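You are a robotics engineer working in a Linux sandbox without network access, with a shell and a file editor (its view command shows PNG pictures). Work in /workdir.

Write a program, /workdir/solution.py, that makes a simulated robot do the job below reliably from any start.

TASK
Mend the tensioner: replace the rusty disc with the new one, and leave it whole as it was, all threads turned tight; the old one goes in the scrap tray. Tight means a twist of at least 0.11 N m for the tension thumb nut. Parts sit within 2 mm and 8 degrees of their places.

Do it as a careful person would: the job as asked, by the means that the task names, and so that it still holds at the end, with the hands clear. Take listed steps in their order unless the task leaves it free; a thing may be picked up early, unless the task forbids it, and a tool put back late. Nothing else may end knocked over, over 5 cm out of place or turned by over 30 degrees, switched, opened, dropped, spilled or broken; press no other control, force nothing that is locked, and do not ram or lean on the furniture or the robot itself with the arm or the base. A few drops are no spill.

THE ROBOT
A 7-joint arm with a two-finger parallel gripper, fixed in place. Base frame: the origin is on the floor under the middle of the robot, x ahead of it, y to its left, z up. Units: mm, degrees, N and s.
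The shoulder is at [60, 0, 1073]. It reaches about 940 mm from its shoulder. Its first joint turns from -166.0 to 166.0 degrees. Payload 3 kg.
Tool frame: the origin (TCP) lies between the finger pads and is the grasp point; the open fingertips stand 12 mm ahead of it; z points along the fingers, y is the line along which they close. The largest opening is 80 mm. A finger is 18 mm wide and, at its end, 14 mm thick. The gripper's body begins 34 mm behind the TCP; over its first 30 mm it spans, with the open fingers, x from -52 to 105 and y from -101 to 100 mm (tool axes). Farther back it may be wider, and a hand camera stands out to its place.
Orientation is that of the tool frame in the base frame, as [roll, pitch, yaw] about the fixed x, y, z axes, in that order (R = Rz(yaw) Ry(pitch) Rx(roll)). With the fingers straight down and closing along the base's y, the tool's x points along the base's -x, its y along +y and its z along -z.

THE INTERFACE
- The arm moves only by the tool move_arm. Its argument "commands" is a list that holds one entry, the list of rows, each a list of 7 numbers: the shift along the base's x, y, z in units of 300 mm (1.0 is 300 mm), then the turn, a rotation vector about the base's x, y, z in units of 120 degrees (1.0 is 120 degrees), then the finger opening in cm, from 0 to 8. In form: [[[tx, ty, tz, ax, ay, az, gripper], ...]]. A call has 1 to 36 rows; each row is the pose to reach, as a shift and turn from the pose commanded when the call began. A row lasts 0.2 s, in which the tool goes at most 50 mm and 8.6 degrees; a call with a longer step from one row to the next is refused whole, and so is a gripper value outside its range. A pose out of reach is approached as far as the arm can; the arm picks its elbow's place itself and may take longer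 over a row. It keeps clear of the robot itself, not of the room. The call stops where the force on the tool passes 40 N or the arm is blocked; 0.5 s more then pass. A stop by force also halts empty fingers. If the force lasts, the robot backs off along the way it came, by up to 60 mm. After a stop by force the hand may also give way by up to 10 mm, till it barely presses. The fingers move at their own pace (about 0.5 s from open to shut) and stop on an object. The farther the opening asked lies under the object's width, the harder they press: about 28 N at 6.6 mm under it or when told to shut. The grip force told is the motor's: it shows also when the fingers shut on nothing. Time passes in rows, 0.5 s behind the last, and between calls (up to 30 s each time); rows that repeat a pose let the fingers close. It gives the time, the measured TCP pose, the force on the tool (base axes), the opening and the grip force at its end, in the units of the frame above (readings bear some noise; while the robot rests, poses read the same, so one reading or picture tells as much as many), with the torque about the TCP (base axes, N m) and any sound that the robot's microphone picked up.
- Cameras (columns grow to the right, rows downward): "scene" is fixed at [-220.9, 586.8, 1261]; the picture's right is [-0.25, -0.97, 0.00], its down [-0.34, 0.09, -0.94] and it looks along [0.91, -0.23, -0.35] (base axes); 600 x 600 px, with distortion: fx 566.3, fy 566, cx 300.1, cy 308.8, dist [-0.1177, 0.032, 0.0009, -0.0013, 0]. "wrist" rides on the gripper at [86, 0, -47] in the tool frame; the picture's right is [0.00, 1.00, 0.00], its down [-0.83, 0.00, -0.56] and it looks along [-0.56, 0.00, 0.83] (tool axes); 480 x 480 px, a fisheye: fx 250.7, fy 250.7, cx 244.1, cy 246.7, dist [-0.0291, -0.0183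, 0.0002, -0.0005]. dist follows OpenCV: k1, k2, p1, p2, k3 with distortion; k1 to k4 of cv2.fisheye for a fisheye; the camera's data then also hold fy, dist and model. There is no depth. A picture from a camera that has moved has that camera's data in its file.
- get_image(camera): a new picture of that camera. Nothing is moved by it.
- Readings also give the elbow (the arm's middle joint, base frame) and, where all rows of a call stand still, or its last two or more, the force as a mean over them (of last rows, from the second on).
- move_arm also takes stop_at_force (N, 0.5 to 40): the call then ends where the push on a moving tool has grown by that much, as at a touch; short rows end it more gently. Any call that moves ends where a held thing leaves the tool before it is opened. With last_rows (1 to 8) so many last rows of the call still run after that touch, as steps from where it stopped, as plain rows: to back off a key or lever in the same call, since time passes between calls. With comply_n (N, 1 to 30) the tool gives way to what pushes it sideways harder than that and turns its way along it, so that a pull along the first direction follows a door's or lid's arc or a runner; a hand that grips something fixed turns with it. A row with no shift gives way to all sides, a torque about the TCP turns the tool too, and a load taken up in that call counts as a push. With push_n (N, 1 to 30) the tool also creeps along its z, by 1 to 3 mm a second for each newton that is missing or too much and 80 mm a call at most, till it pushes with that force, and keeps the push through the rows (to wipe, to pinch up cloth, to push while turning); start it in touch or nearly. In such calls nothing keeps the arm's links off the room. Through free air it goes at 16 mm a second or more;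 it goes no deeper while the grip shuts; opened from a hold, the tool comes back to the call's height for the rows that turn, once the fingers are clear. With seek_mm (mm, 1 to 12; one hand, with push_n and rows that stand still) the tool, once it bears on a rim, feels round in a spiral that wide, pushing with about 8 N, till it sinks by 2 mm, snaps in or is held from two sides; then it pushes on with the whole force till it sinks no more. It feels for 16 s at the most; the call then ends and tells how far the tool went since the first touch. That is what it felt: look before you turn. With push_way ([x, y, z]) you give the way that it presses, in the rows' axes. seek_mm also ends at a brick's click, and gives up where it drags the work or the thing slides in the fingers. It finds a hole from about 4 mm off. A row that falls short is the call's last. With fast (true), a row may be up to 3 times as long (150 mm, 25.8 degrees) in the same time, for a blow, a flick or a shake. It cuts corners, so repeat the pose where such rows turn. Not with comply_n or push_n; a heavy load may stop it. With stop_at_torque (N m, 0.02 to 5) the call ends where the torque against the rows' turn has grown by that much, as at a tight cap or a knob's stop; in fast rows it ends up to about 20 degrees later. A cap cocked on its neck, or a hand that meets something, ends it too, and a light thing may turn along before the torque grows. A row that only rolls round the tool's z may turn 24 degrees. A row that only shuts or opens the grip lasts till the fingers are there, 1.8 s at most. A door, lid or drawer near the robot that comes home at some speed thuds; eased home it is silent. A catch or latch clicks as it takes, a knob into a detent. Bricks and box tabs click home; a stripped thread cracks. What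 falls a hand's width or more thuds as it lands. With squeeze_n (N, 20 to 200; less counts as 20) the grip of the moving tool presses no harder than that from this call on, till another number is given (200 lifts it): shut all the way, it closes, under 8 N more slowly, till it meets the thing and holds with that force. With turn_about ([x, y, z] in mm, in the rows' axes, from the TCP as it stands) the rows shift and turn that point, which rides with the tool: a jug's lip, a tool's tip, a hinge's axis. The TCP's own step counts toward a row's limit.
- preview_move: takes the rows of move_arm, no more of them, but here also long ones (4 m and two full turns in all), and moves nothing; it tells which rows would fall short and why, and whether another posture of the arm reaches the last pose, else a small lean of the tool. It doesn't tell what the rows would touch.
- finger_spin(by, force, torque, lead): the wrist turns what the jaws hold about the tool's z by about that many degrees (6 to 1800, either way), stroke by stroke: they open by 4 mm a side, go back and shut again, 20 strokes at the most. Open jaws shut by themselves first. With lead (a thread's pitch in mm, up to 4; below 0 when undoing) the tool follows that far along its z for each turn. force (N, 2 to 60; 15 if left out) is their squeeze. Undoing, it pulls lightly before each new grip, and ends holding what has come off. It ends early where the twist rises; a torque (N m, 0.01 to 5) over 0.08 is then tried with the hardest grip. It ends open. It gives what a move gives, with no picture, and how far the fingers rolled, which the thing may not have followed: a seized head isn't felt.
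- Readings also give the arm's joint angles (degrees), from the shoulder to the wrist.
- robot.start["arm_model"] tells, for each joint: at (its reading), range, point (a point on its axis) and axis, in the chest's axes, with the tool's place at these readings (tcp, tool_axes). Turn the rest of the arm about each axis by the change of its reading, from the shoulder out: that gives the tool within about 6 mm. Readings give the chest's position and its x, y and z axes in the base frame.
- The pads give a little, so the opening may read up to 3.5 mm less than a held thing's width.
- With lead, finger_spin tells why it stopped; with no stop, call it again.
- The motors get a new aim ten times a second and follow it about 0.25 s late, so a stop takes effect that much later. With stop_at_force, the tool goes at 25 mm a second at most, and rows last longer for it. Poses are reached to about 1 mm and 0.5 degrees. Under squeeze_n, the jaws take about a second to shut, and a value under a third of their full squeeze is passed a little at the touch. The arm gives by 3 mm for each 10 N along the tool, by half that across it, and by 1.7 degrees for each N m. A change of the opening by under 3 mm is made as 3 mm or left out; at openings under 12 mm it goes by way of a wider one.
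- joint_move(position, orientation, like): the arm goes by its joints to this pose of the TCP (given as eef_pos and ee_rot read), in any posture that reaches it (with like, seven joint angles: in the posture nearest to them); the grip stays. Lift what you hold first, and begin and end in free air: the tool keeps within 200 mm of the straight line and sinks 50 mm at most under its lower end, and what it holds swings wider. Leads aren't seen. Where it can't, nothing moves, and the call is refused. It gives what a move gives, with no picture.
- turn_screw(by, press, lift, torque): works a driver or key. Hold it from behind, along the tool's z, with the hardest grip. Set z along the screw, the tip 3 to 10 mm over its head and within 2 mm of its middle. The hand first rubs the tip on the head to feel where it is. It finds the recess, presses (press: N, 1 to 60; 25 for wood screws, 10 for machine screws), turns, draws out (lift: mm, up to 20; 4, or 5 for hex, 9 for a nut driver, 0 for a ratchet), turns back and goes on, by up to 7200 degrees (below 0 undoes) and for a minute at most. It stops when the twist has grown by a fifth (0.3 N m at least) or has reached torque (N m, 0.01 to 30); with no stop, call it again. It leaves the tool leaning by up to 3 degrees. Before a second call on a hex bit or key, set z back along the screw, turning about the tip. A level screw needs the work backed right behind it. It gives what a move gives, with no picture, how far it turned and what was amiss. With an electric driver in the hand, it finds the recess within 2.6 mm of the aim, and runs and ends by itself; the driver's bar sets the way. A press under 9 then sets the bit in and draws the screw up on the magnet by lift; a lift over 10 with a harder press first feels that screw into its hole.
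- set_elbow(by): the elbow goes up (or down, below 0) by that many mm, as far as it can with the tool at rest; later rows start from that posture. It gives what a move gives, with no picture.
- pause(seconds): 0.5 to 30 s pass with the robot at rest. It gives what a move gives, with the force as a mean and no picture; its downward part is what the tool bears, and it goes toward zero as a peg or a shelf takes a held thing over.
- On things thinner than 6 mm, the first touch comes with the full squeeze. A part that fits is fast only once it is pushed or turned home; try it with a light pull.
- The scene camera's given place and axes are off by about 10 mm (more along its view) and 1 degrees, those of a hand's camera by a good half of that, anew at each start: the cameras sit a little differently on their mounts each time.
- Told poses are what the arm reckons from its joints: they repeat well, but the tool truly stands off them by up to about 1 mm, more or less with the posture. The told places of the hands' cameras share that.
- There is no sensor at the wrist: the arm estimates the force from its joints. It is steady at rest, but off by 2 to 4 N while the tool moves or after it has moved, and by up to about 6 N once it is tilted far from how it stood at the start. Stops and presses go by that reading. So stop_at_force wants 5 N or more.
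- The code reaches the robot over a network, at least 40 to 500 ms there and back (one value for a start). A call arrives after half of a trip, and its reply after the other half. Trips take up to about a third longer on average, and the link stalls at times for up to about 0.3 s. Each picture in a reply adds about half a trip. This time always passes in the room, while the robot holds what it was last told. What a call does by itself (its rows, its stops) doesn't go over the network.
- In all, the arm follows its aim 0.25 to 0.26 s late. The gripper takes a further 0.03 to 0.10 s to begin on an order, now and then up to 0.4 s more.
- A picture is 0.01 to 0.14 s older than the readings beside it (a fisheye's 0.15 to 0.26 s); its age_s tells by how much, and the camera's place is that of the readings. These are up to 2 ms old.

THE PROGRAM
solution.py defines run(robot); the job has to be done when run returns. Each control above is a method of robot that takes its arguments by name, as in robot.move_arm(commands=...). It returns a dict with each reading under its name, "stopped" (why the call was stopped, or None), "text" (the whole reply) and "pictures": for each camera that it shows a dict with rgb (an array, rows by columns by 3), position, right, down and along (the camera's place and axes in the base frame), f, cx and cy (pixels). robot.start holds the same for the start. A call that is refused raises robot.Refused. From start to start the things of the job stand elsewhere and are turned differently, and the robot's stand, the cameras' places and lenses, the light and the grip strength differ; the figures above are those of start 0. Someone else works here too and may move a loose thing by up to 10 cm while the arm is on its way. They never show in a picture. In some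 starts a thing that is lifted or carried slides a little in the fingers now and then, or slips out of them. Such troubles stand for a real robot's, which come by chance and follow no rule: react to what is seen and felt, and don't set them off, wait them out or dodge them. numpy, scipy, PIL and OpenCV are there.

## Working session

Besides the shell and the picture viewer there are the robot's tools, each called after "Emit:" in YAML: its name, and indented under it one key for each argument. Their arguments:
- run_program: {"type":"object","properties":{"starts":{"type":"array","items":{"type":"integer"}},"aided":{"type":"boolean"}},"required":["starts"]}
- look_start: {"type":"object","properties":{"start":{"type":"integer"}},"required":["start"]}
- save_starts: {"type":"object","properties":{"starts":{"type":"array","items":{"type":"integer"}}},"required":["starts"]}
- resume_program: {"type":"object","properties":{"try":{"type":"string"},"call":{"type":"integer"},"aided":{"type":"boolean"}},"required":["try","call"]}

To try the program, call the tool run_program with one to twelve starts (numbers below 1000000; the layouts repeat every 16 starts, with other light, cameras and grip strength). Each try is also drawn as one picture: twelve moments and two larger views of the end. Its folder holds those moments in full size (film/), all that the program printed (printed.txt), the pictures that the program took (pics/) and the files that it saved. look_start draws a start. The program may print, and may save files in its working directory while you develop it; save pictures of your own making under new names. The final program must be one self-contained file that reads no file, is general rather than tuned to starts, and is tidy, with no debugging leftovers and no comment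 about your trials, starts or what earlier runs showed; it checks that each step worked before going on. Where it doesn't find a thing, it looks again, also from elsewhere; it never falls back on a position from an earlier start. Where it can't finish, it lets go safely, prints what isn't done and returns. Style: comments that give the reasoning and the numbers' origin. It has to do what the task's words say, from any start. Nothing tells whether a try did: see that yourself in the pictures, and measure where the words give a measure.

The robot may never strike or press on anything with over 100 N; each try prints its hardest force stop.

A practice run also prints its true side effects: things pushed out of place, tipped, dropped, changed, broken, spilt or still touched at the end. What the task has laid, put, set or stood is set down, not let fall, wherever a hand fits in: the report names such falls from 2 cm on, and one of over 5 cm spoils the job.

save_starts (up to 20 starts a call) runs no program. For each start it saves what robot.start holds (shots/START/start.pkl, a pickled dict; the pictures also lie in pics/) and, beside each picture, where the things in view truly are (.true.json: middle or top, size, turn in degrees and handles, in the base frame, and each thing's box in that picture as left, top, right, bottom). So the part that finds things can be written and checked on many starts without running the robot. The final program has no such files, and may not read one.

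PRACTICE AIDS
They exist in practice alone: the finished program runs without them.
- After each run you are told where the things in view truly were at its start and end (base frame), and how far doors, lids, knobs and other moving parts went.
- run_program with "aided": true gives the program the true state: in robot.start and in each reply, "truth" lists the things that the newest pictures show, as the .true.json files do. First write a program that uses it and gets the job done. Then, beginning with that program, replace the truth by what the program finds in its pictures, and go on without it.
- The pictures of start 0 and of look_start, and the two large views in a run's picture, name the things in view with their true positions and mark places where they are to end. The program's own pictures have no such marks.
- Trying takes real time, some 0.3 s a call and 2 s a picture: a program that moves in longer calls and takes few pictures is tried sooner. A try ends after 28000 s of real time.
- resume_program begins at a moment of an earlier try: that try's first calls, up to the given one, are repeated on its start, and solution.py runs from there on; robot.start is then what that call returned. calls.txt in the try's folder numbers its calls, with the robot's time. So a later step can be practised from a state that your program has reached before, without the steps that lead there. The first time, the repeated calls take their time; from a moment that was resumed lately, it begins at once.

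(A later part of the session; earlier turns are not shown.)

Emit:
run_program:
  starts: [0]
  aided: true

```text
start 0: the program ran to its end; ended at 48 s after 32 calls; force stops 2, the hardest at 44 N; side effects: none; picture: runs/002_start0/film.png
truly, at the start (base frame, mm): disc middle [426.0, 670.0, 842.0], turned -45.0 degrees; disc middle [541.0, 612.0, 889.0], turned -45.0 degrees; release washer middle [541.0, 612.0, 895.0], turned -45.0 degrees; beehive spring middle [541.0, 612.0, 907.0], turned -45.0 degrees; tension thumb nut middle [541.0, 612.0, 923.0], turned -45.0 degrees; rusty disc middle [541.0, 612.0, 884.0], turned -45.0 degrees; scrap tray top [581.0, 445.0, 824.0], turned -65.0 degrees
truly, at the end (base frame, mm): disc middle [426.0, 670.0, 842.0], turned -45.0 degrees; disc middle [541.0, 612.0, 889.0], turned -45.0 degrees; release washer middle [541.0, 612.0, 895.0], turned -45.0 degrees; beehive spring middle [541.0, 612.0, 907.0], turned -45.0 degrees; tension thumb nut middle [541.0, 612.0, 923.0], turned -45.0 degrees; rusty disc middle [541.0, 612.0, 884.0], turned -45.0 degrees; scrap tray top [581.0, 445.0, 824.0], turned -65.0 degrees; tensioner leaflet middle [851.0, 256.0, 953.0], turned -50.0 degrees; scrap tray middle [581.0, 445.0, 832.0], turned -65.0 degrees
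13.2, 59.0, -11.5, 67.1, 11.4]
 t 14.6 pos [541.7, 613.6, 897.0] rot [-179.9, 0.6, -135.1] F [-4.3, -4.6, 19.2] T [0.29, -0.06, -0.04] w 80.0 0.2 stop None q [44.5, 56.0, 12.9, 58.9, -11.9, 65.7, 11.7]
 t 16.6 pos [552.9, 625.5, 899.7] rot [179.7, 1.1, -135.0] F [0.5, -2.1, -1.0] T [0.35, 0.11, 0.13] w 80.0 0.0 stop stopped in row 2: the force on the tool passed its limit at 44 N (the readings are from after the stop); the commanded pose is now the measured one q [45.5, 60.8, 12.7, 49.6, -11.7, 69.4, 10.7]
 t 18.8 pos [549.9, 622.0, 897.2] rot [179.9, 0.8, -135.1] F [-0.8, 0.8, -0.8] T [-0.08, 0.08, 0.06] w 80.0 0.0 stop stopped in row 2: the force on the tool passed its limit at 40 N (the readings are from after the stop); the commanded pose is now the measured one q [45.2, 59.7, 12.7, 52.1, -11.7, 68.5, 11.0]
 t 20.6 pos [541.8, 612.2, 1000.6] rot [179.9, 0.1, -135.1] F [-0.3, 0.7, 1.4] T [0.11, -0.03, -0.21] w 80.0 0.0 stop None q [45.0, 51.7, 13.4, 51.0, -10.6, 78.1, 10.6]
 t 23.1 pos [441.9, 697.9, 999.6] rot [179.9, 0.2, -135.1] F [-1.1, -0.9, -0.3] T [0.18, 0.11, -0.27] w 80.0 0.1 stop None q [58.3, 64.8, 10.7, 27.0, -9.6, 88.4, 18.2]
 t 25.4 pos [417.3, 718.5, 945.8] rot [179.9, 0.1, -135.1] F [0.4, -2.7, -1.4] T [0.5, 0.02, -0.23] w 80.0 0.0 stop None q [61.2, 72.2, 10.7, 21.2, -10.1, 86.7, 20.1]
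 t 27.6 pos [407.2, 727.8, 879.0] rot [179.9, -0.1, -134.5] F [0.2, 1.7, -1.7] T [-0.16, 0.17, 0.0] w 80.0 0.0 stop None q [62.6, 76.9, 8.2, 22.3, -7.9, 81.1, 20.3]
 t 31.1 pos [425.1, 670.8, 870.7] rot [179.9, 0.0, -135.0] F [1.4, -0.2, 0.6] T [0.07, 0.34, -0.01] w 80.0 0.0 stop None q [54.4, 53.4, 10.8, 66.9, -9.8, 60.5, 20.8]
 t 33.2 pos [450.1, 694.6, 869.5] rot [-179.7, 0.2, -135.0] F [-0.3, -1.3, -1.7] T [0.26, 0.19, -0.13] w 80.0 0.0 stop None q [56.1, 64.5, 9.9, 46.8, -10.0, 69.2, 19.0]
 t 37.2 pos [430.1, 672.5, 1102.3] rot [179.9, 0.2, -135.1] F [3.2, 1.1, -2.1] T [0.05, 0.33, -0.03] w 80.0 0.0 stop None q [58.9, 59.4, 10.1, 21.1, -8.7, 99.6, 17.6]
 t 41.5 pos [540.2, 328.8, 1200.5] rot [180.0, -0.1, -135.1] F [-0.8, 2.0, 0.8] T [-0.18, 0.07, -0.01] w 80.0 0.0 stop None q [35.2, 3.6, -0.8, 94.9, 0.1, 81.6, -10.5]
 t 44.1 pos [753.7, 159.2, 1199.5] rot [180.0, -0.1, -135.1] F [-0.8, 0.5, -1.1] T [-0.06, 0.07, 0.14] w 80.0 0.0 stop None q [17.0, 36.1, -7.7, 47.4, 4.5, 96.8, -33.6]
 t 46.7 pos [738.7, 146.3, 1070.5] rot [-179.9, -9.8, -135.1] F [1.1, 0.1, 0.4] T [0.13, 0.33, -0.04] w 80.0 0.0 stop None q [19.4, 34.0, -8.5, 68.8, -0.7, 85.8, -32.8]
```

```bash
cd /workdir; ls runs/002_start0 runs/002_start0/*/ | head -120; head -c 5000 runs/002_start0/printed.txt; cat runs/002_start0/calls.txt | cut -c1-200 | head -20
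```

```text
runs/002_start0:
a0.pkl
a1.pkl
a2.pkl
a3.pkl
a4.pkl
a5.pkl
a6.pkl
b0.pkl
b1.pkl
b2.pkl
b3.pkl
b4.pkl
c0.pkl
c1.pkl
calls.txt
film
film.png
pics
printed.txt
solution.py

runs/002_start0/film/:
00_0s.png
01_6s.png
02_6s.png
03_13s.png
04_19s.png
05_25s.png
06_25s.png
07_31s.png
08_37s.png
09_44s.png
10_44s.png
11_48s.png

runs/002_start0/pics/:
000_scene.json
000_scene.png
000_wrist.json
000_wrist.png
002_wrist.json
002_wrist.png
005_wrist.json
005_wrist.png
007_wrist.json
007_wrist.png
009_wrist.json
009_wrist.png
012_wrist.json
012_wrist.png
014_wrist.json
014_wrist.png
016_wrist.json
016_wrist.png
021_wrist.json
021_wrist.png
024_wrist.json
024_wrist.png
026_wrist.json
026_wrist.png
029_wrist.json
029_wrist.png
031_wrist.json
031_wrist.png
037_wrist.json
037_wrist.png
039_wrist.json
039_wrist.png
[{'name': 'disc', 'centre': [426.0, 670.0, 842.0], 'size': [30.0, 32.0, 5.0], 'yaw': -45.0, 'tilt': 180, 'foot_top_z': [840.0, 845.0]}, {'name': 'disc', 'centre': [541.0, 612.0, 889.0], 'size': [30.0, 32.0, 5.0], 'yaw': -45.0, 'tilt': 0, 'foot_top_z': [887.0, 892.0]}, {'name': 'release washer', 'centre': [541.0, 612.0, 895.0], 'size': [23.0, 23.0, 6.0], 'yaw': -45.0, 'tilt': 0, 'foot_top_z': [892.0, 898.0]}, {'name': 'beehive spring', 'centre': [541.0, 612.0, 907.0], 'size': [19.0, 19.0, 18.0], 'yaw': -45.0, 'tilt': 0, 'foot_top_z': [898.0, 916.0]}, {'name': 'tension thumb nut', 'centre': [541.0, 612.0, 923.0], 'size': [25.0, 26.0, 15.0], 'yaw': -45.0, 'tilt': 0, 'foot_top_z': [916.0, 931.0]}, {'name': 'rusty disc', 'centre': [541.0, 612.0, 884.0], 'size': [30.0, 32.0, 5.0], 'yaw': -45.0, 'tilt': 180, 'foot_top_z': [882.0, 887.0]}, {'name': 'scrap tray', 'top': [581.0, 445.0, 824.0], 'size': [104.0, 84.0], 'yaw': -65.0}]
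['Refused', 'start']
 t 3.4 pos [520.0, 591.1, 1119.2] rot [179.9, 0.0, -135.0] F [1.3, 0.0, 1.5] T [0.0, 0.14, -0.13] w 80.0 0.0 stop None q [44.7, 43.7, 14.8, 47.6, -10.0, 89.7, 10.6]
clock: 3.4
eef_pos: [520.0, 591.1, 1119.2]
ee_rot: [179.9, 0.0, -135.0]
wrist_force: [1.3, 0.0, 1.5]
ft_torque: [0.0, 0.14, -0.13]
gripper_width: 80.0
finger_force: 0.0
joint angles: [44.7, 43.7, 14.8, 47.6, -10.0, 89.7, 10.6]
elbow: [240.9, 208.9, 1247.0]
joints allow a turn about the tool's z of: [110.0, -230.0]
chest position: [-0.1, 0.0, 1072.8]
chest axes: [[1.0, 0.0001, 0.0], [-0.0001, 1.0, 0.0], [0.0, 0.0, 1.0]] ['stopped', 'text', 'clock', 'eef_pos', 'ee_rot', 'wrist_force', 'ft_torque', 'gripper_width', 'finger_force', 'joint angles', 'elbow', "joints allow a turn about the tool's z of", 'chest position', 'chest axes', 'truth', 'pictures'] [] 3.4995033740997314
 t 6.3 pos [540.8, 611.4, 1000.1] rot [179.9, 0.0, -135.0] F [0.0, 0.2, -0.4] T [0.07, 0.1, -0.01] w 80.0 0.0 stop None q [44.7, 51.4, 13.8, 51.6, -10.9, 78.0, 10.7]
 t 8.5 pos [540.8, 612.7, 950.6] rot [-179.7, 0.1, -135.0] F [-1.6, -0.3, 0.5] T [0.15, -0.15, 0.05] w 80.0 0.2 stop None q [44.6, 53.0, 13.3, 56.2, -11.5, 71.9, 11.3]
 t 10.6 pos [541.6, 611.8, 922.9] rot [179.9, -0.1, -135.0] F [-0.9, -1.0, -1.0] T [0.41, 0.16, -0.04] w 80.0 0.1 stop None q [44.3, 54.4, 13.3, 57.6, -11.4, 69.2, 11.2]
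 t 12.6 pos [540.4, 611.2, 905.4] rot [179.9, -0.1, -135.0] F [0.3, 0.4, -1.1] T [0.21, 0.1, -0.12] w 80.0 0.1 stop None q [44.2, 55.1, 13.2, 59.0, -11.5, 67.1, 11.4]
 t 14.6 pos [541.7, 613.6, 897.0] rot [-179.9, 0.6, -135.1] F [-4.3, -4.6, 19.2] T [0.29, -0.06, -0.04] w 80.0 0.2 stop None q [44.5, 56.0, 12.9, 58.9, -11.9, 65.7, 11.7]
 t 16.6 pos [552.9, 625.5, 899.7] rot [179.7, 1.1, -135.0] F [0.5, -2.1, -1.0] T [0.35, 0.11, 0.13] w 80.0 0.0 stop stopped in row 2: the force on the tool passed its limit at 44 N (the readings are from after the stop); the commanded pose is now the measured one q [45.5, 60.8, 12.7, 49.6, -11.7, 69.4, 10.7]
 t 18.8 pos [549.9, 622.0, 897.2] rot [179.9, 0.8, -135.1] F [-0.8, 0.8, -0.8] T [-0.08, 0.08, 0.06] w 80.0 0.0 stop stopped in row 2: the force on the tool passed its limit at 40 N (the readings are from after the stop); the commanded pose is now the measured one q [45.2, 59.7, 12.7, 52.1, -11.7, 68.5, 11.0]
 t 20.6 pos [541.8, 612.2, 1000.6] rot [179.9, 0.1, -135.1] F [-0.3, 0.7, 1.4] T [0.11, -0.03, -0.21] w 80.0 0.0 stop None q [45.0, 51.7, 13.4, 51.0, -10.6, 78.1, 10.6]
 t 23.1 pos [441.9, 697.9, 999.6] rot [179.9, 0.2, -135.1] F [-1.1, -0.9, -0.3] T [0.18, 0.11, -0.27] w 80.0 0.1 stop None q [58.3, 64.8, 10.7, 27.0, -9.6, 88.4, 18.2]
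 t 25.4 pos [417.3, 718.5, 945.8] rot [179.9, 0.1, -135.1] F [0.4, -2.7, -1.4] T [0.5, 0.02, -0.23] w 80.0 0.0 stop None q [61.2, 72.2, 10.7, 21.2, -10.1, 86.7, 20.1]
 t 27.6 pos [407.2, 727.8, 879.0] rot [179.9, -0.1, -134.5] F [0.2, 1.7, -1.7] T [-0.16, 0.17, 0.0] w 80.0 0.0 stop None q [62.6, 76.9, 8.2, 22.3, -7.9, 81.1, 20.3]
 t 31.1 pos [425.1, 670.8, 870.7] rot [179.9, 0.0, -135.0] F [1.4, -0.2, 0.6] T [0.07, 0.34, -0.01] w 80.0 0.0 stop None q [54.4, 53.4, 10.8, 66.9, -9.8, 60.5, 20.8]
 t 33.2 pos [450.1, 694.6, 869.5] rot [-179.7, 0.2, -135.0] F [-0.3, -1.3, -1.7] T [0.26, 0.19, -0.13] w 80.0 0.0 stop None q [56.1, 64.5, 9.9, 46.8, -10.0, 69.2, 19.0]
 t 37.2 pos [430.1, 672.5, 1102.3] rot [179.9, 0.2, -135.1] F [3.2, 1.1, -2.1] T [0.05, 0.33, -0.03] w 80.0 0.0 stop None q [58.9, 59.4, 10.1, 21.1, -8.7, 99.6, 17.6]
 t 41.5 pos [540.2, 328.8, 1200.5] rot [180.0, -0.1, -135.1] F [-0.8, 2.0, 0.8] T [-0.18, 0.07, -0.01] w 80.0 0.0 stop None q [35.2, 3.6, -0.8, 94.9, 0.1, 81.6, -10.5]
 t 44.1 pos [753.7, 159.2, 1199.5] rot [180.0, -0.1, -135.1] F [-0.8, 0.5, -1.1] T [-0.06, 0.07, 0.14] w 80.0 0.0 stop None q [17.0, 36.1, -7.7, 47.4, 4.5, 96.8, -33.6]
 t 46.7 pos [738.7, 146.3, 1070.5] rot [-179.9, -9.8, -135.1] F [1.1, 0.1, 0.4] T [0.13, 0.33, -0.04] w 80.0 0.0 stop None q [19.4, 34.0, -8.5, 68.8, -0.7, 85.8, -32.8]
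1 3.4 s move_arm
2 4.1 s get_image
3 6.3 s move_arm
4 6.7 s get_image
5 8.5 s move_arm
6 9.0 s get_image
7 10.6 s move_arm
8 11.0 s get_image
9 12.6 s move_arm
10 13.1 s get_image
11 14.6 s move_arm
12 15.1 s get_image
13 16.6 s move_arm
14 17.2 s get_image
15 18.8 s move_arm
16 20.6 s move_arm
17 23.1 s move_arm
18 23.6 s get_image
19 25.4 s move_arm
20 25.8 s get_image
```

View /workdir/runs/002_start0/film.png

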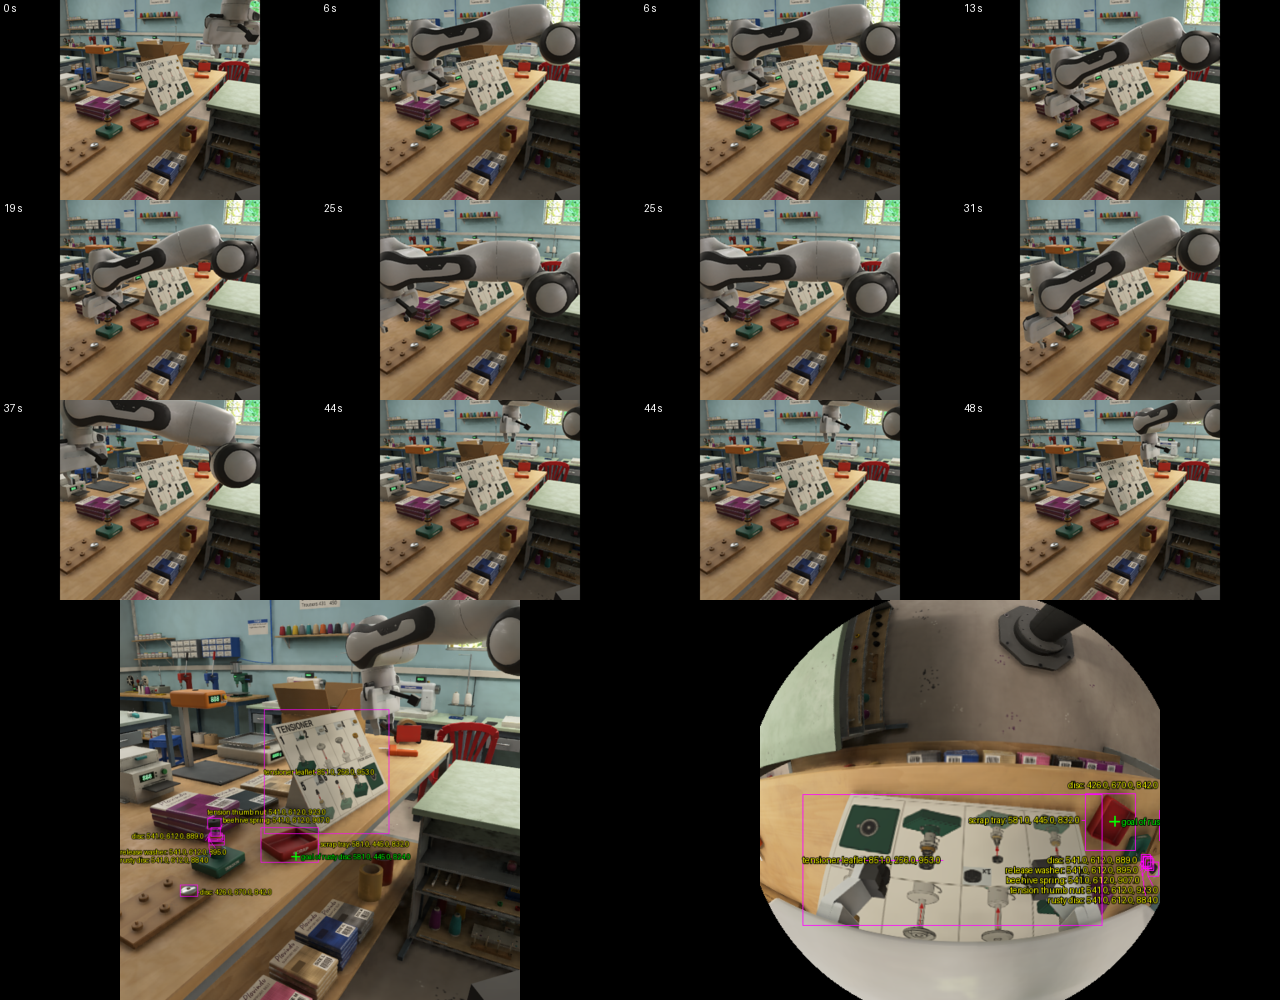

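```bash
cd /workdir; cat > tools/sheet.py <<'EOF'
import sys, pickle, numpy as np, cv2
def load(f): return pickle.load(open(f,'rb'))
def tile(ims, cols):
    h=max(i.shape[0] for i in ims); w=max(i.shape[1] for i in ims)
    ims=[cv2.copyMakeBorder(i,0,h-i.shape[0],0,w-i.shape[1],cv2.BORDER_CONSTANT) for i in ims]
    while len(ims)%cols: ims.append(np.zeros_like(ims[0]))
    return np.vstack([np.hstack(ims[i:i+cols]) for i in range(0,len(ims),cols)])
if __name__=='__main__':
    out=sys.argv[1]; cols=int(sys.argv[2]); sc=float(sys.argv[3]); ims=[]
    for f in sys.argv[4:]:
        im=load(f)['rgb'][::-1,::-1,::-1].copy()
        im=cv2.resize(im,None,fx=sc,fy=sc,interpolation=cv2.INTER_CUBIC)
        cv2.putText(im,f.split('/')[-1][:-4],(5,20),0,0.6,(0,255,255),1)
        ims.append(im)
    cv2.imwrite(out,tile(ims,cols))
EOF
R=runs/002_start0; python3 tools/sheet.py view/s1.png 3 1.2 $R/a{0,1,2,3,4,6}.pkl; python3 tools/sheet.py view/s2.png 3 1.2 $R/b{0,1,2,3,4}.pkl $R/c1.pkl
```

```text
(no output)
```

View /workdir/view/s1.png

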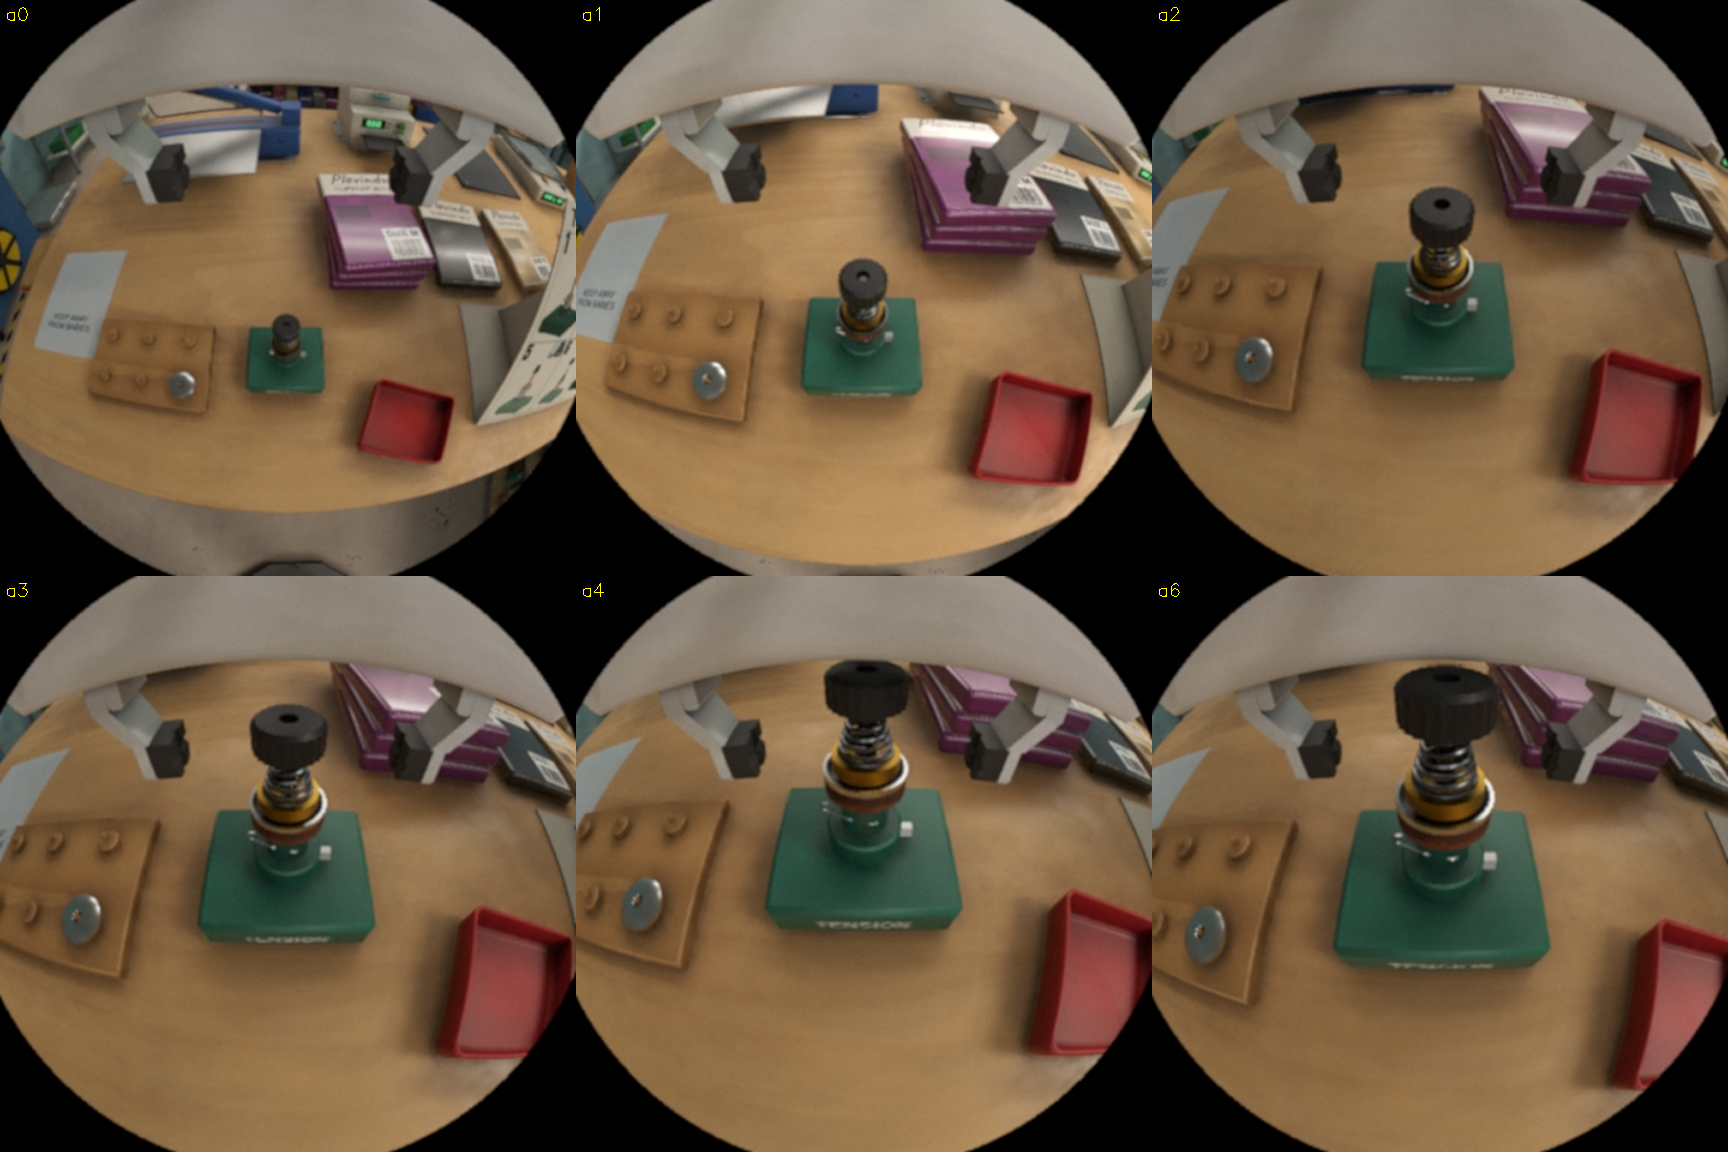

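View /workdir/view/s2.png

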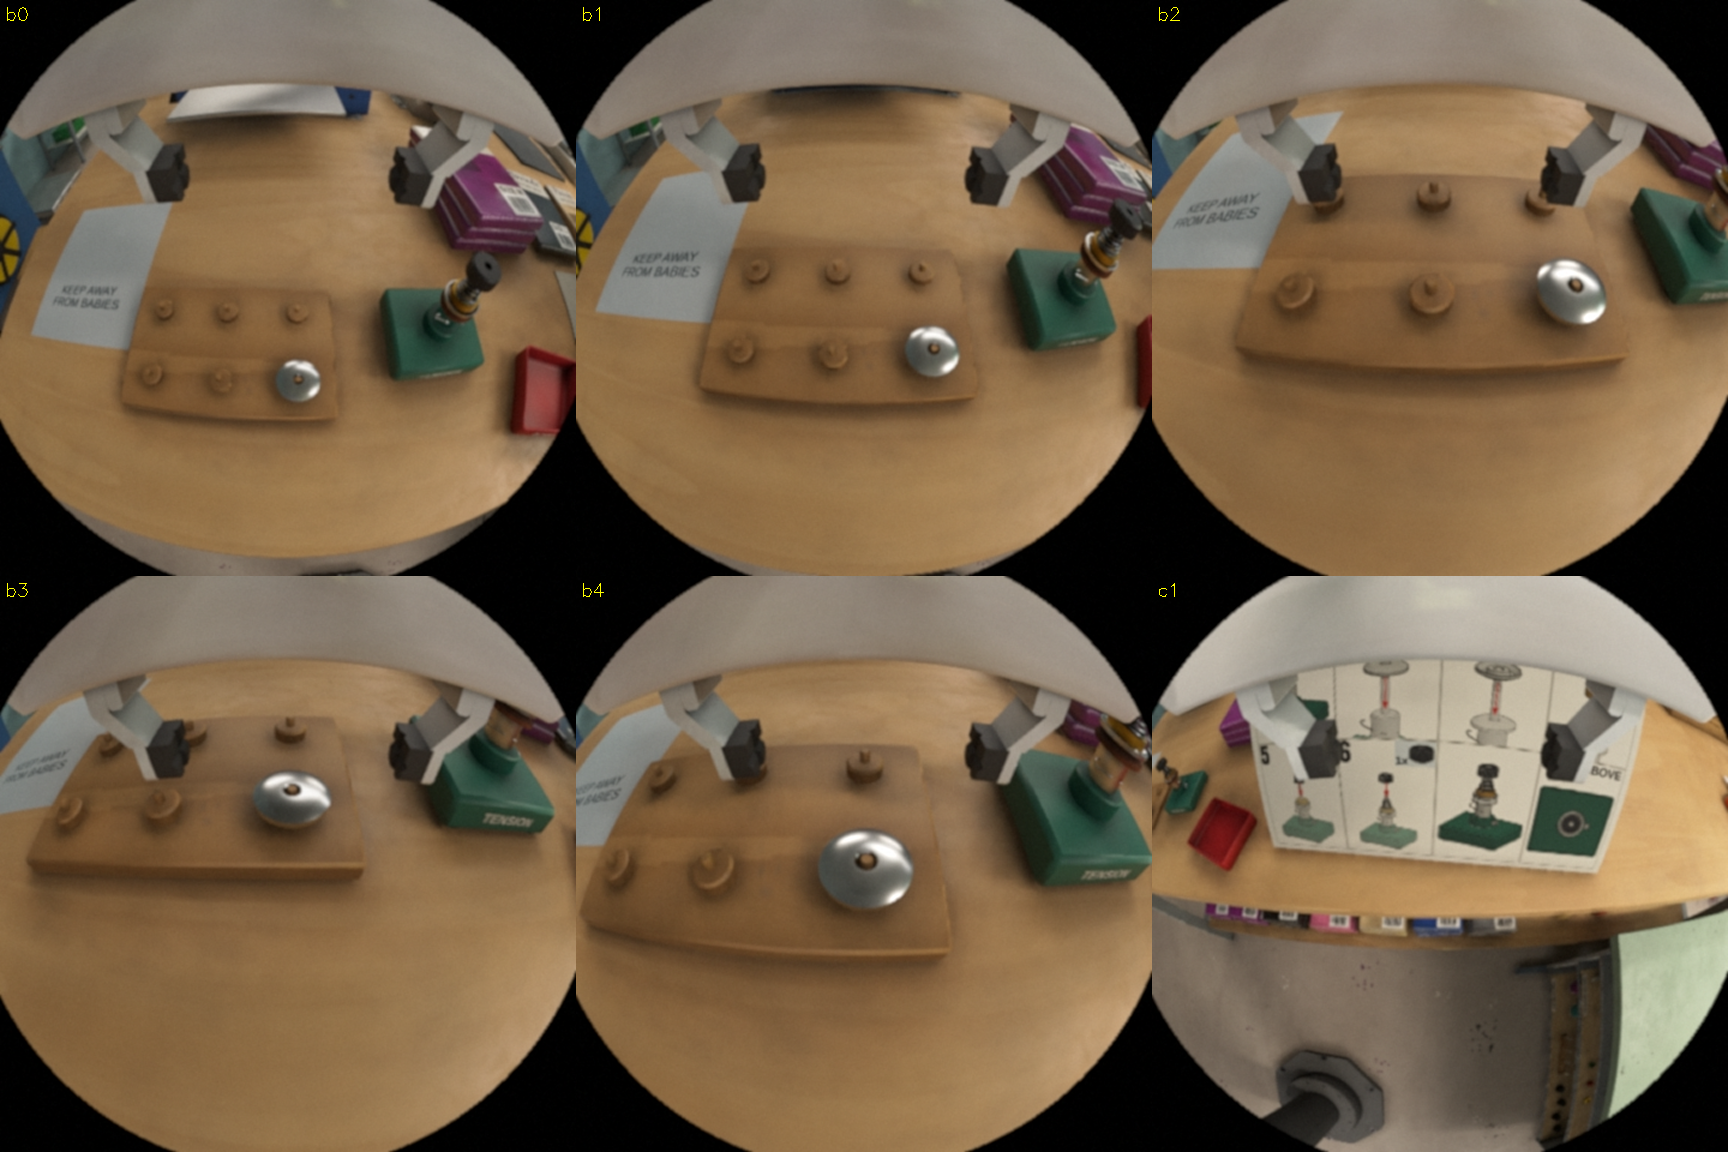

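```bash
cd /workdir; cat > tools/cam.py <<'EOF'
import numpy as np, cv2, pickle
def load(f): return pickle.load(open(f,'rb'))
def project(p, X):
    X=np.asarray(X,float); A=np.array([p['right'],p['down'],p['along']]); c=(X-p['position'])@A.T
    k=p['dist']
    if p['model']=='fisheye':
        r=np.hypot(c[...,0],c[...,1]); th=np.arctan2(r,c[...,2]); t2=th*th
        d=th*(1+t2*(k[0]+t2*(k[1]+t2*(k[2]+t2*k[3]))))/np.maximum(r,1e-9)
        x=c[...,0]*d; y=c[...,1]*d
    else:
        a=c[...,0]/c[...,2]; b=c[...,1]/c[...,2]; r2=a*a+b*b; g=1+r2*(k[0]+r2*(k[1]+r2*k[4]))
        x=a*g+2*k[2]*a*b+k[3]*(r2+2*a*a); y=b*g+k[2]*(r2+2*b*b)+2*k[3]*a*b
    return np.stack([p['f']*x+p['cx'],p['fy']*y+p['cy']],-1)
def plane(p, O, e1, e2, w, h, s):
    a=(np.arange(int(w*s))+.5)/s-w/2; b=h/2-(np.arange(int(h*s))+.5)/s
    X=np.array(O)+a[None,:,None]*np.array(e1)+b[:,None,None]*np.array(e2)
    uv=project(p,X).astype(np.float32)
    return cv2.remap(p['rgb'],uv[...,0],uv[...,1],cv2.INTER_CUBIC)
def grid(im,w,h,s,step=5,z0=0):
    im=im.copy()
    for x in np.arange(-int(w/2/step)*step,w/2,step):
        c=int((x+w/2)*s); cv2.line(im,(c,0),(c,8),(0,255,255),1); cv2.putText(im,str(int(x)),(c-8,20),0,.35,(0,255,255),1)
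    for y in np.arange(-int(h/2/step)*step,h/2,step):
        c=int((h/2-y)*s); cv2.line(im,(0,c),(8,c),(0,255,255),1); cv2.putText(im,str(int(y+z0)),(10,c+4),0,.35,(0,255,255),1)
    return im
U=np.array([1,-1,0])/2**.5; V=np.array([1,1,0])/2**.5; Z=np.array([0,0,1.])
EOF
python3 -c "
import sys; sys.path.insert(0,'tools')
from cam import *; from sheet import tile
ims=[]
for n in ['a2','a3','a4','a6']:
    p=load(f'runs/002_start0/{n}.pkl')
    im=plane(p,[541,612,890],U,Z,44,110,9)[:,:,::-1]
    im=(255*(im/255.)**.7).astype(np.uint8)
    ims.append(grid(im,44,110,9,z0=890))
cv2.imwrite('view/s1.png',tile(ims,4))
ims=[]
for n in ['b1','b2','b4']:
    p=load(f'runs/002_start0/{n}.pkl')
    im=plane(p,[407,732,840],U,V,200,140,4)[:,:,::-1]
    ims.append(grid(im,200,140,4,10))
p=load('shots/1/start.pkl')['pictures']['scene']
ims.append(cv2.resize(p['rgb'][210:540,240:600,::-1],(800,560),interpolation=cv2.INTER_CUBIC))
cv2.imwrite('view/s2.png',tile(ims,2))
"
```

```text
(no output)
```

View /workdir/view/s1.png

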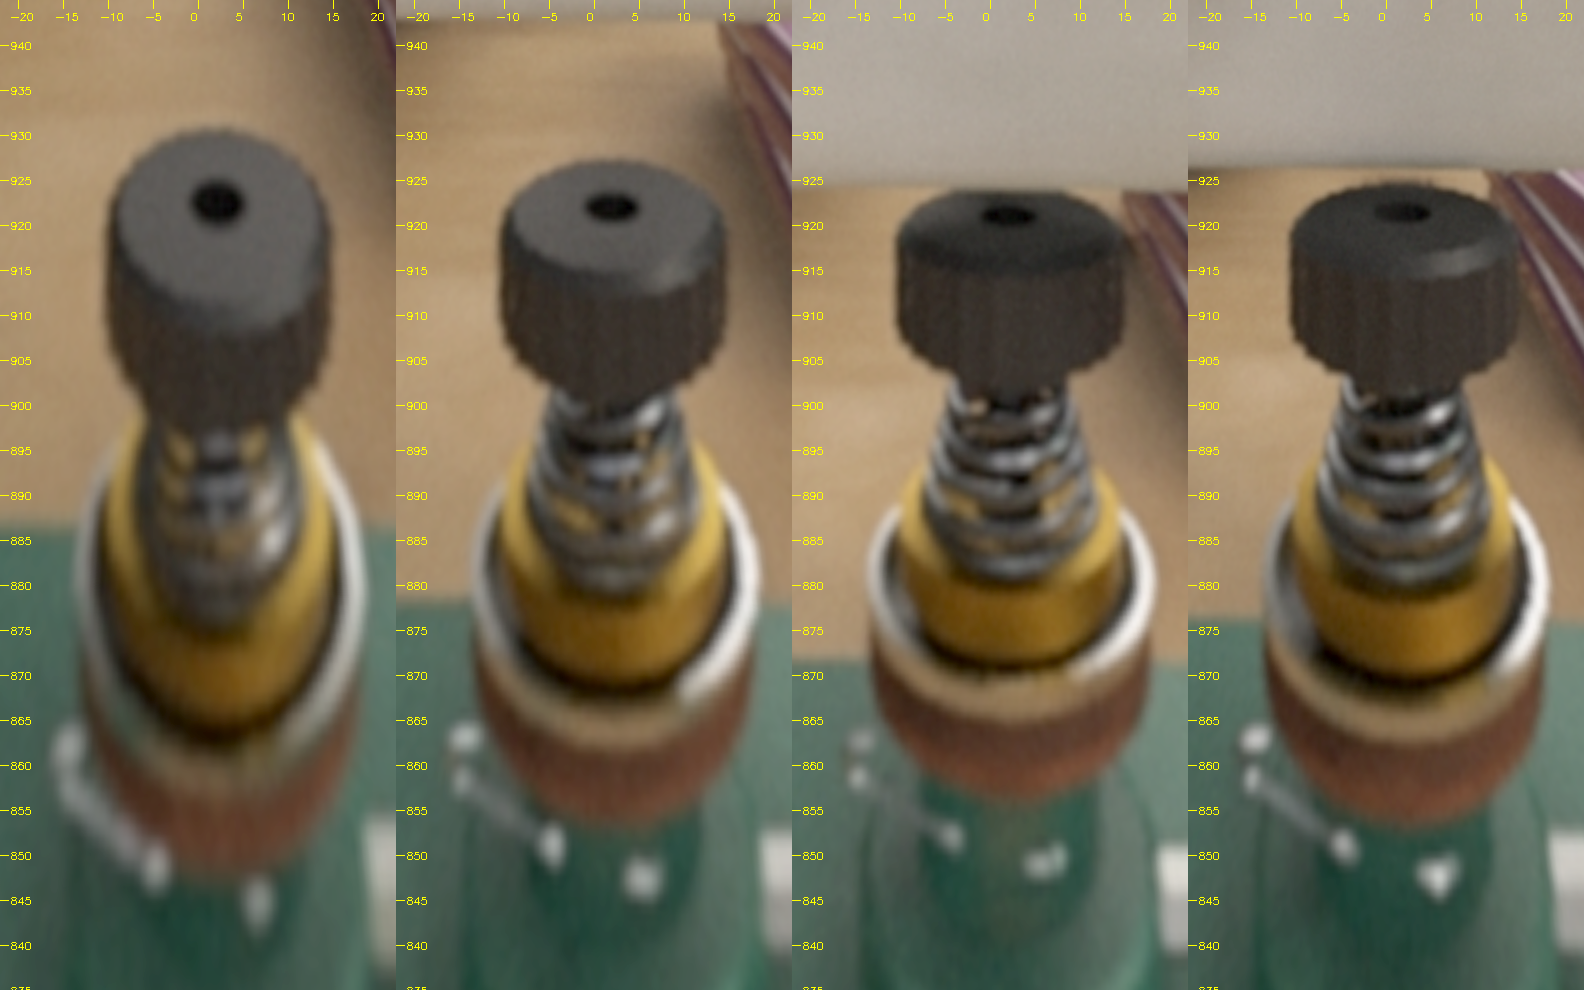

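View /workdir/view/s2.png

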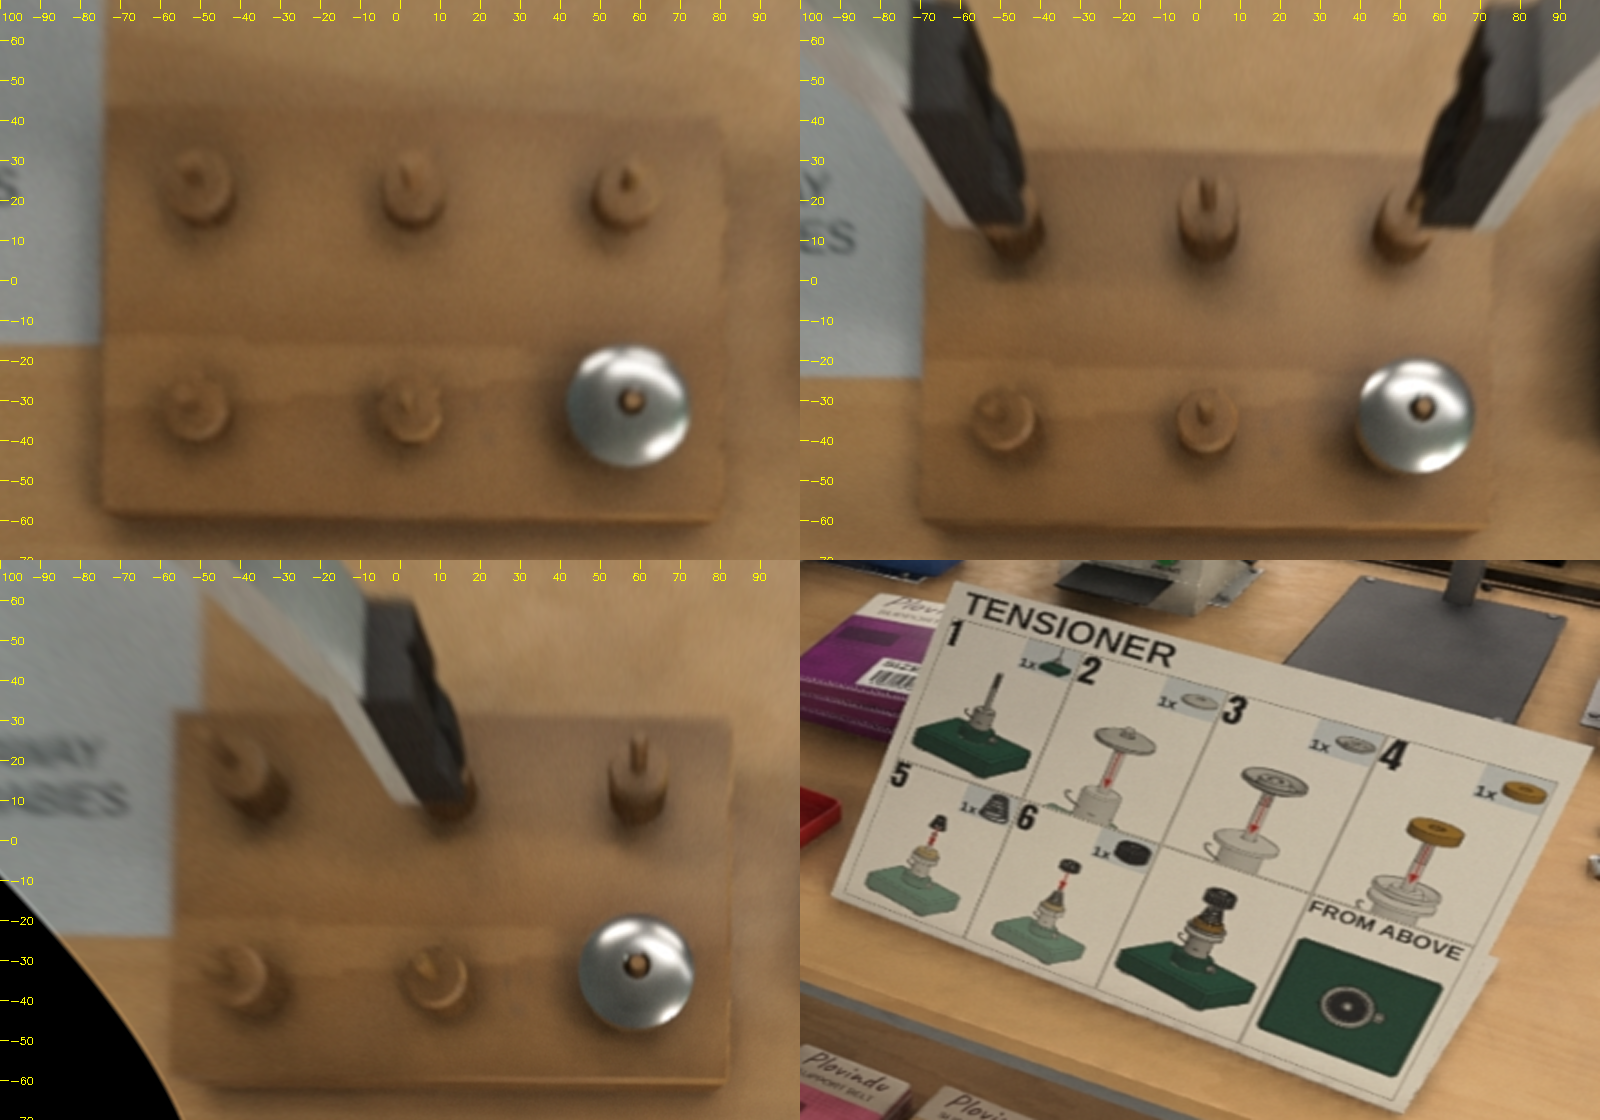

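```bash
cd /workdir; cat > tools/base.py <<'EOF'
import numpy as np, cv2, pickle, time
from scipy.spatial.transform import Rotation as Rot
U = np.array([1, -1, 0]) / 2 ** .5; V = np.array([1, 1, 0]) / 2 ** .5; Z = np.array([0, 0, 1.])
def rot_of(r): return Rot.from_euler('xyz', r['ee_rot'], degrees=True)
def down(yaw, pitch=0.0):
    return Rot.from_euler('z', yaw, degrees=True) * Rot.from_euler('x', 180, degrees=True) * Rot.from_euler('y', pitch, degrees=True)

class Arm:
    def __init__(s, robot):
        s.robot = robot; s.r = robot.start; s.grip = s.r['gripper_width']; s.n = 0
        s.sync()
    def sync(s): s.cp = s.pos; s.cr = s.rot
    @property
    def pos(s): return np.array(s.r['eef_pos'], float)
    @property
    def rot(s): return rot_of(s.r)
    def show(s, tag=''):
        r = s.r
        print(tag, 't', r['clock'], 'pos', r['eef_pos'], 'err', np.round(s.pos - s.cp, 1), 'rot', r['ee_rot'], 'F', r['wrist_force'], 'T', r['ft_torque'], 'w', r['gripper_width'], r['finger_force'], 'stop', r['stopped'])
    def go(s, pos=None, rot=None, grip=None, step=40., astep=7., hold=1, **kw):
        if grip is not None: s.grip = grip
        d = np.zeros(3) if pos is None else np.array(pos, float) - s.cp
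        rv = np.zeros(3) if rot is None else np.degrees((rot * s.cr.inv()).as_rotvec())
        n = int(max(1, np.ceil(np.linalg.norm(d) / step), np.ceil(np.linalg.norm(rv) / astep)))
        k = int(np.ceil(n / (36 - hold)))
        for j in range(k):
            m = int(np.ceil(n / k))
            rows = [[*(d / k * i / m / 300), *(rv / k * i / m / 120), s.grip / 10] for i in range(1, m + 1)]
            rows += [rows[-1]] * hold
            s.r = s.robot.move_arm(commands=[[[float(v) for v in r] for r in rows]], **kw)
            if s.r['stopped']: s.sync(); break
            s.cp = s.cp + d / k; s.cr = Rot.from_rotvec(rv / k, degrees=True) * s.cr
        return s.r
    def snap(s, name, cam='wrist'):
        r = s.robot.get_image(camera=cam)
        p = r['pictures'][cam]
        d = dict(p); d['eef_pos'] = s.r['eef_pos']; d['ee_rot'] = s.r['ee_rot']; d['truth'] = r.get('truth'); d['width'] = s.r['gripper_width']
        pickle.dump(d, open(f'{name}.pkl', 'wb'))
        s.truth = r.get('truth')
        return d
    def tell(s, *names):
        for t in s.truth or []:
            if any(n in t['name'] for n in names): print('    truth', t)
def brief(r):
    return ' | '.join(l for l in r['text'].split('\n') if not l.startswith(('chest', 'elbow', 'joint')))
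EOF
cat > tools/exp2.py <<'EOF'
def run(robot):
    a = Arm(robot)
    T = np.array([541.05, 611.75, 0])
    a.go(T + Z * 1120 - 30 * V, down(225)); a.show()
    a.go(T + Z * 980, down(225)); a.show()
    for i in range(3):
        a.r = robot.pause(seconds=0.5); a.show('pause')
    for i in range(5):
        a.go(a.cp + [0.3, 0, 0]); a.show('x+')
    for i in range(5):
        a.go(a.cp - [0.3, 0, 0]); a.show('x-')
    for i in range(5):
        a.go(a.cp + [0, 0.3, 0]); a.show('y+')
    for i in range(5):
        a.go(a.cp - [0, 0.3, 0]); a.show('y-')
    a.go(T + Z * 929, step=10, grip=45); a.show('down')
    a.go(hold=4); a.show('hold')
    a.snap('n0')
    for i in range(4):
        a.r = robot.finger_spin(by=-1800, lead=-1.0, force=20); print(brief(a.r)); a.sync()
        a.snap(f'n{i+1}'); a.tell('nut', 'spring')
        if a.r['finger_force'] > 5: break
EOF
cat tools/base.py tools/exp2.py > solution.py
```

```text
(no output)
```

Emit:
run_program:
  starts: [0]
  aided: true

```text
start 0: the program ran to its end; ended at 212 s after 34 calls; force stops 0; side effects: tension knob is still touched; picture: runs/003_start0/film.png
truly, at the start (base frame, mm): disc middle [426.0, 670.0, 842.0], turned -45.0 degrees; disc middle [541.0, 612.0, 889.0], turned -45.0 degrees; release washer middle [541.0, 612.0, 895.0], turned -45.0 degrees; beehive spring middle [541.0, 612.0, 907.0], turned -45.0 degrees; tension thumb nut middle [541.0, 612.0, 923.0], turned -45.0 degrees; rusty disc middle [541.0, 612.0, 884.0], turned -45.0 degrees; scrap tray top [581.0, 445.0, 824.0], turned -65.0 degrees
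truly, at the end (base frame, mm): disc middle [426.0, 670.0, 842.0], turned -45.0 degrees; disc middle [541.0, 612.0, 889.0], turned -45.0 degrees; release washer middle [541.0, 612.0, 895.0], turned -45.0 degrees; beehive spring middle [541.0, 612.0, 907.0], turned -45.0 degrees; tension thumb nut middle [541.0, 612.0, 935.0], turned -14.0 degrees; rusty disc middle [541.0, 612.0, 884.0], turned -45.0 degrees; scrap tray top [581.0, 445.0, 824.0], turned -65.0 degrees; tensioner block middle [541.0, 612.0, 874.0], turned -45.0 degrees; scrap tray middle [581.0, 445.0, 832.0], turned -65.0 degrees; pegboard middle [407.0, 732.0, 833.0], turned -45.0 degrees; belt pack middle [778.0, 665.0, 875.0], turned -39.0 degrees; belt pack middle [778.0, 665.0, 853.0], turned -42.0 degrees; belt pack middle [778.0, 665.0, 831.0], turned -45.0 degrees; polythene tube middle [354.0, 919.0, 820.0], its own corners [[230.0, 902.0, 820.0], [336.0, 795.0, 820.0], [477.0, 937.0, 820.0], [371.0, 1043.0, 820.0]], 100% lying open; belt pack middle [905.0, 537.0, 831.0], turned -49.0 degrees
.0, 0.7, 0.5] T [0.1, 0.11, 0.01] w 80.0 0.2 stop None
y- t 34.8 pos [540.8, 612.5, 979.6] err [-0.2  0.2 -0.4] rot [179.9, -0.1, -135.0] F [1.1, 0.7, 0.5] T [0.08, 0.13, 0.0] w 80.0 0.1 stop None
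y- t 36.2 pos [540.8, 612.5, 979.5] err [-0.2  0.5 -0.5] rot [179.9, -0.1, -135.0] F [1.1, 0.7, 0.5] T [0.09, 0.12, 0.02] w 80.0 0.1 stop None
y- t 37.5 pos [540.8, 611.7, 979.7] err [-0.2 -0.  -0.3] rot [179.9, -0.1, -135.0] F [2.4, 0.9, -0.5] T [0.08, 0.24, -0.02] w 80.0 0.0 stop None
down t 39.8 pos [540.4, 611.6, 929.1] err [-0.6 -0.1  0.1] rot [179.9, -0.1, -135.0] F [0.0, 1.2, -0.8] T [0.17, 0.22, -0.2] w 45.0 0.0 stop None
hold t 41.8 pos [540.4, 611.6, 929.2] err [-0.6 -0.1  0.2] rot [179.9, -0.1, -135.0] F [0.0, 1.2, -0.8] T [0.19, 0.23, -0.2] w 45.0 0.0 stop None
clock: 107.6 | eef_pos: [540.9, 612.3, 931.6] | ee_rot: [179.4, -0.1, 74.7] | wrist_force: [1.2, -1.4, -0.2] | mean force: [1.14, -1.42, -0.15] | ft_torque: [0.41, 0.26, -0.1] | gripper_width: 38.5 | finger_force: 0.0 | fingers rolled: -930.0 | strokes: 6
    truth {'name': 'beehive spring', 'centre': [541.0, 612.0, 907.0], 'size': [19.0, 19.0, 18.0], 'yaw': -45.0, 'tilt': 0, 'foot_top_z': [898.0, 916.0]}
    truth {'name': 'tension thumb nut', 'centre': [541.0, 612.0, 926.0], 'size': [25.0, 26.0, 15.0], 'yaw': 165.0, 'tilt': 0, 'foot_top_z': [918.0, 933.0]}
clock: 180.2 | eef_pos: [540.9, 611.8, 933.4] | ee_rot: [-179.9, -0.6, 76.1] | wrist_force: [-0.6, -0.7, -0.1] | mean force: [-0.63, -0.62, -0.15] | ft_torque: [0.22, -0.05, -0.18] | gripper_width: 38.5 | finger_force: 0.0 | fingers rolled: -900.0 | strokes: 6
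    truth {'name': 'beehive spring', 'centre': [541.0, 612.0, 907.0], 'size': [19.0, 19.0, 18.0], 'yaw': -45.0, 'tilt': 0, 'foot_top_z': [898.0, 916.0]}
    truth {'name': 'tension thumb nut', 'centre': [541.0, 612.0, 928.0], 'size': [25.0, 26.0, 15.0], 'yaw': -14.0, 'tilt': 0, 'foot_top_z': [921.0, 936.0]}
clock: 211.1 | eef_pos: [541.4, 612.1, 940.5] | ee_rot: [-179.6, -0.5, 76.3] | wrist_force: [1.1, 2.2, -0.7] | ft_torque: [-0.13, 0.08, 0.03] | gripper_width: 24.5 | finger_force: 17.1 | fingers rolled: -360.0 | strokes: 3 | stopped: it has come off its thread and is still held
    truth {'name': 'beehive spring', 'centre': [541.0, 612.0, 907.0], 'size': [19.0, 19.0, 18.0], 'yaw': -45.0, 'tilt': 0, 'foot_top_z': [898.0, 916.0]}
    truth {'name': 'tension thumb nut', 'centre': [541.0, 612.0, 935.0], 'size': [25.0, 26.0, 15.0], 'yaw': -14.0, 'tilt': 0, 'foot_top_z': [928.0, 943.0]}
```

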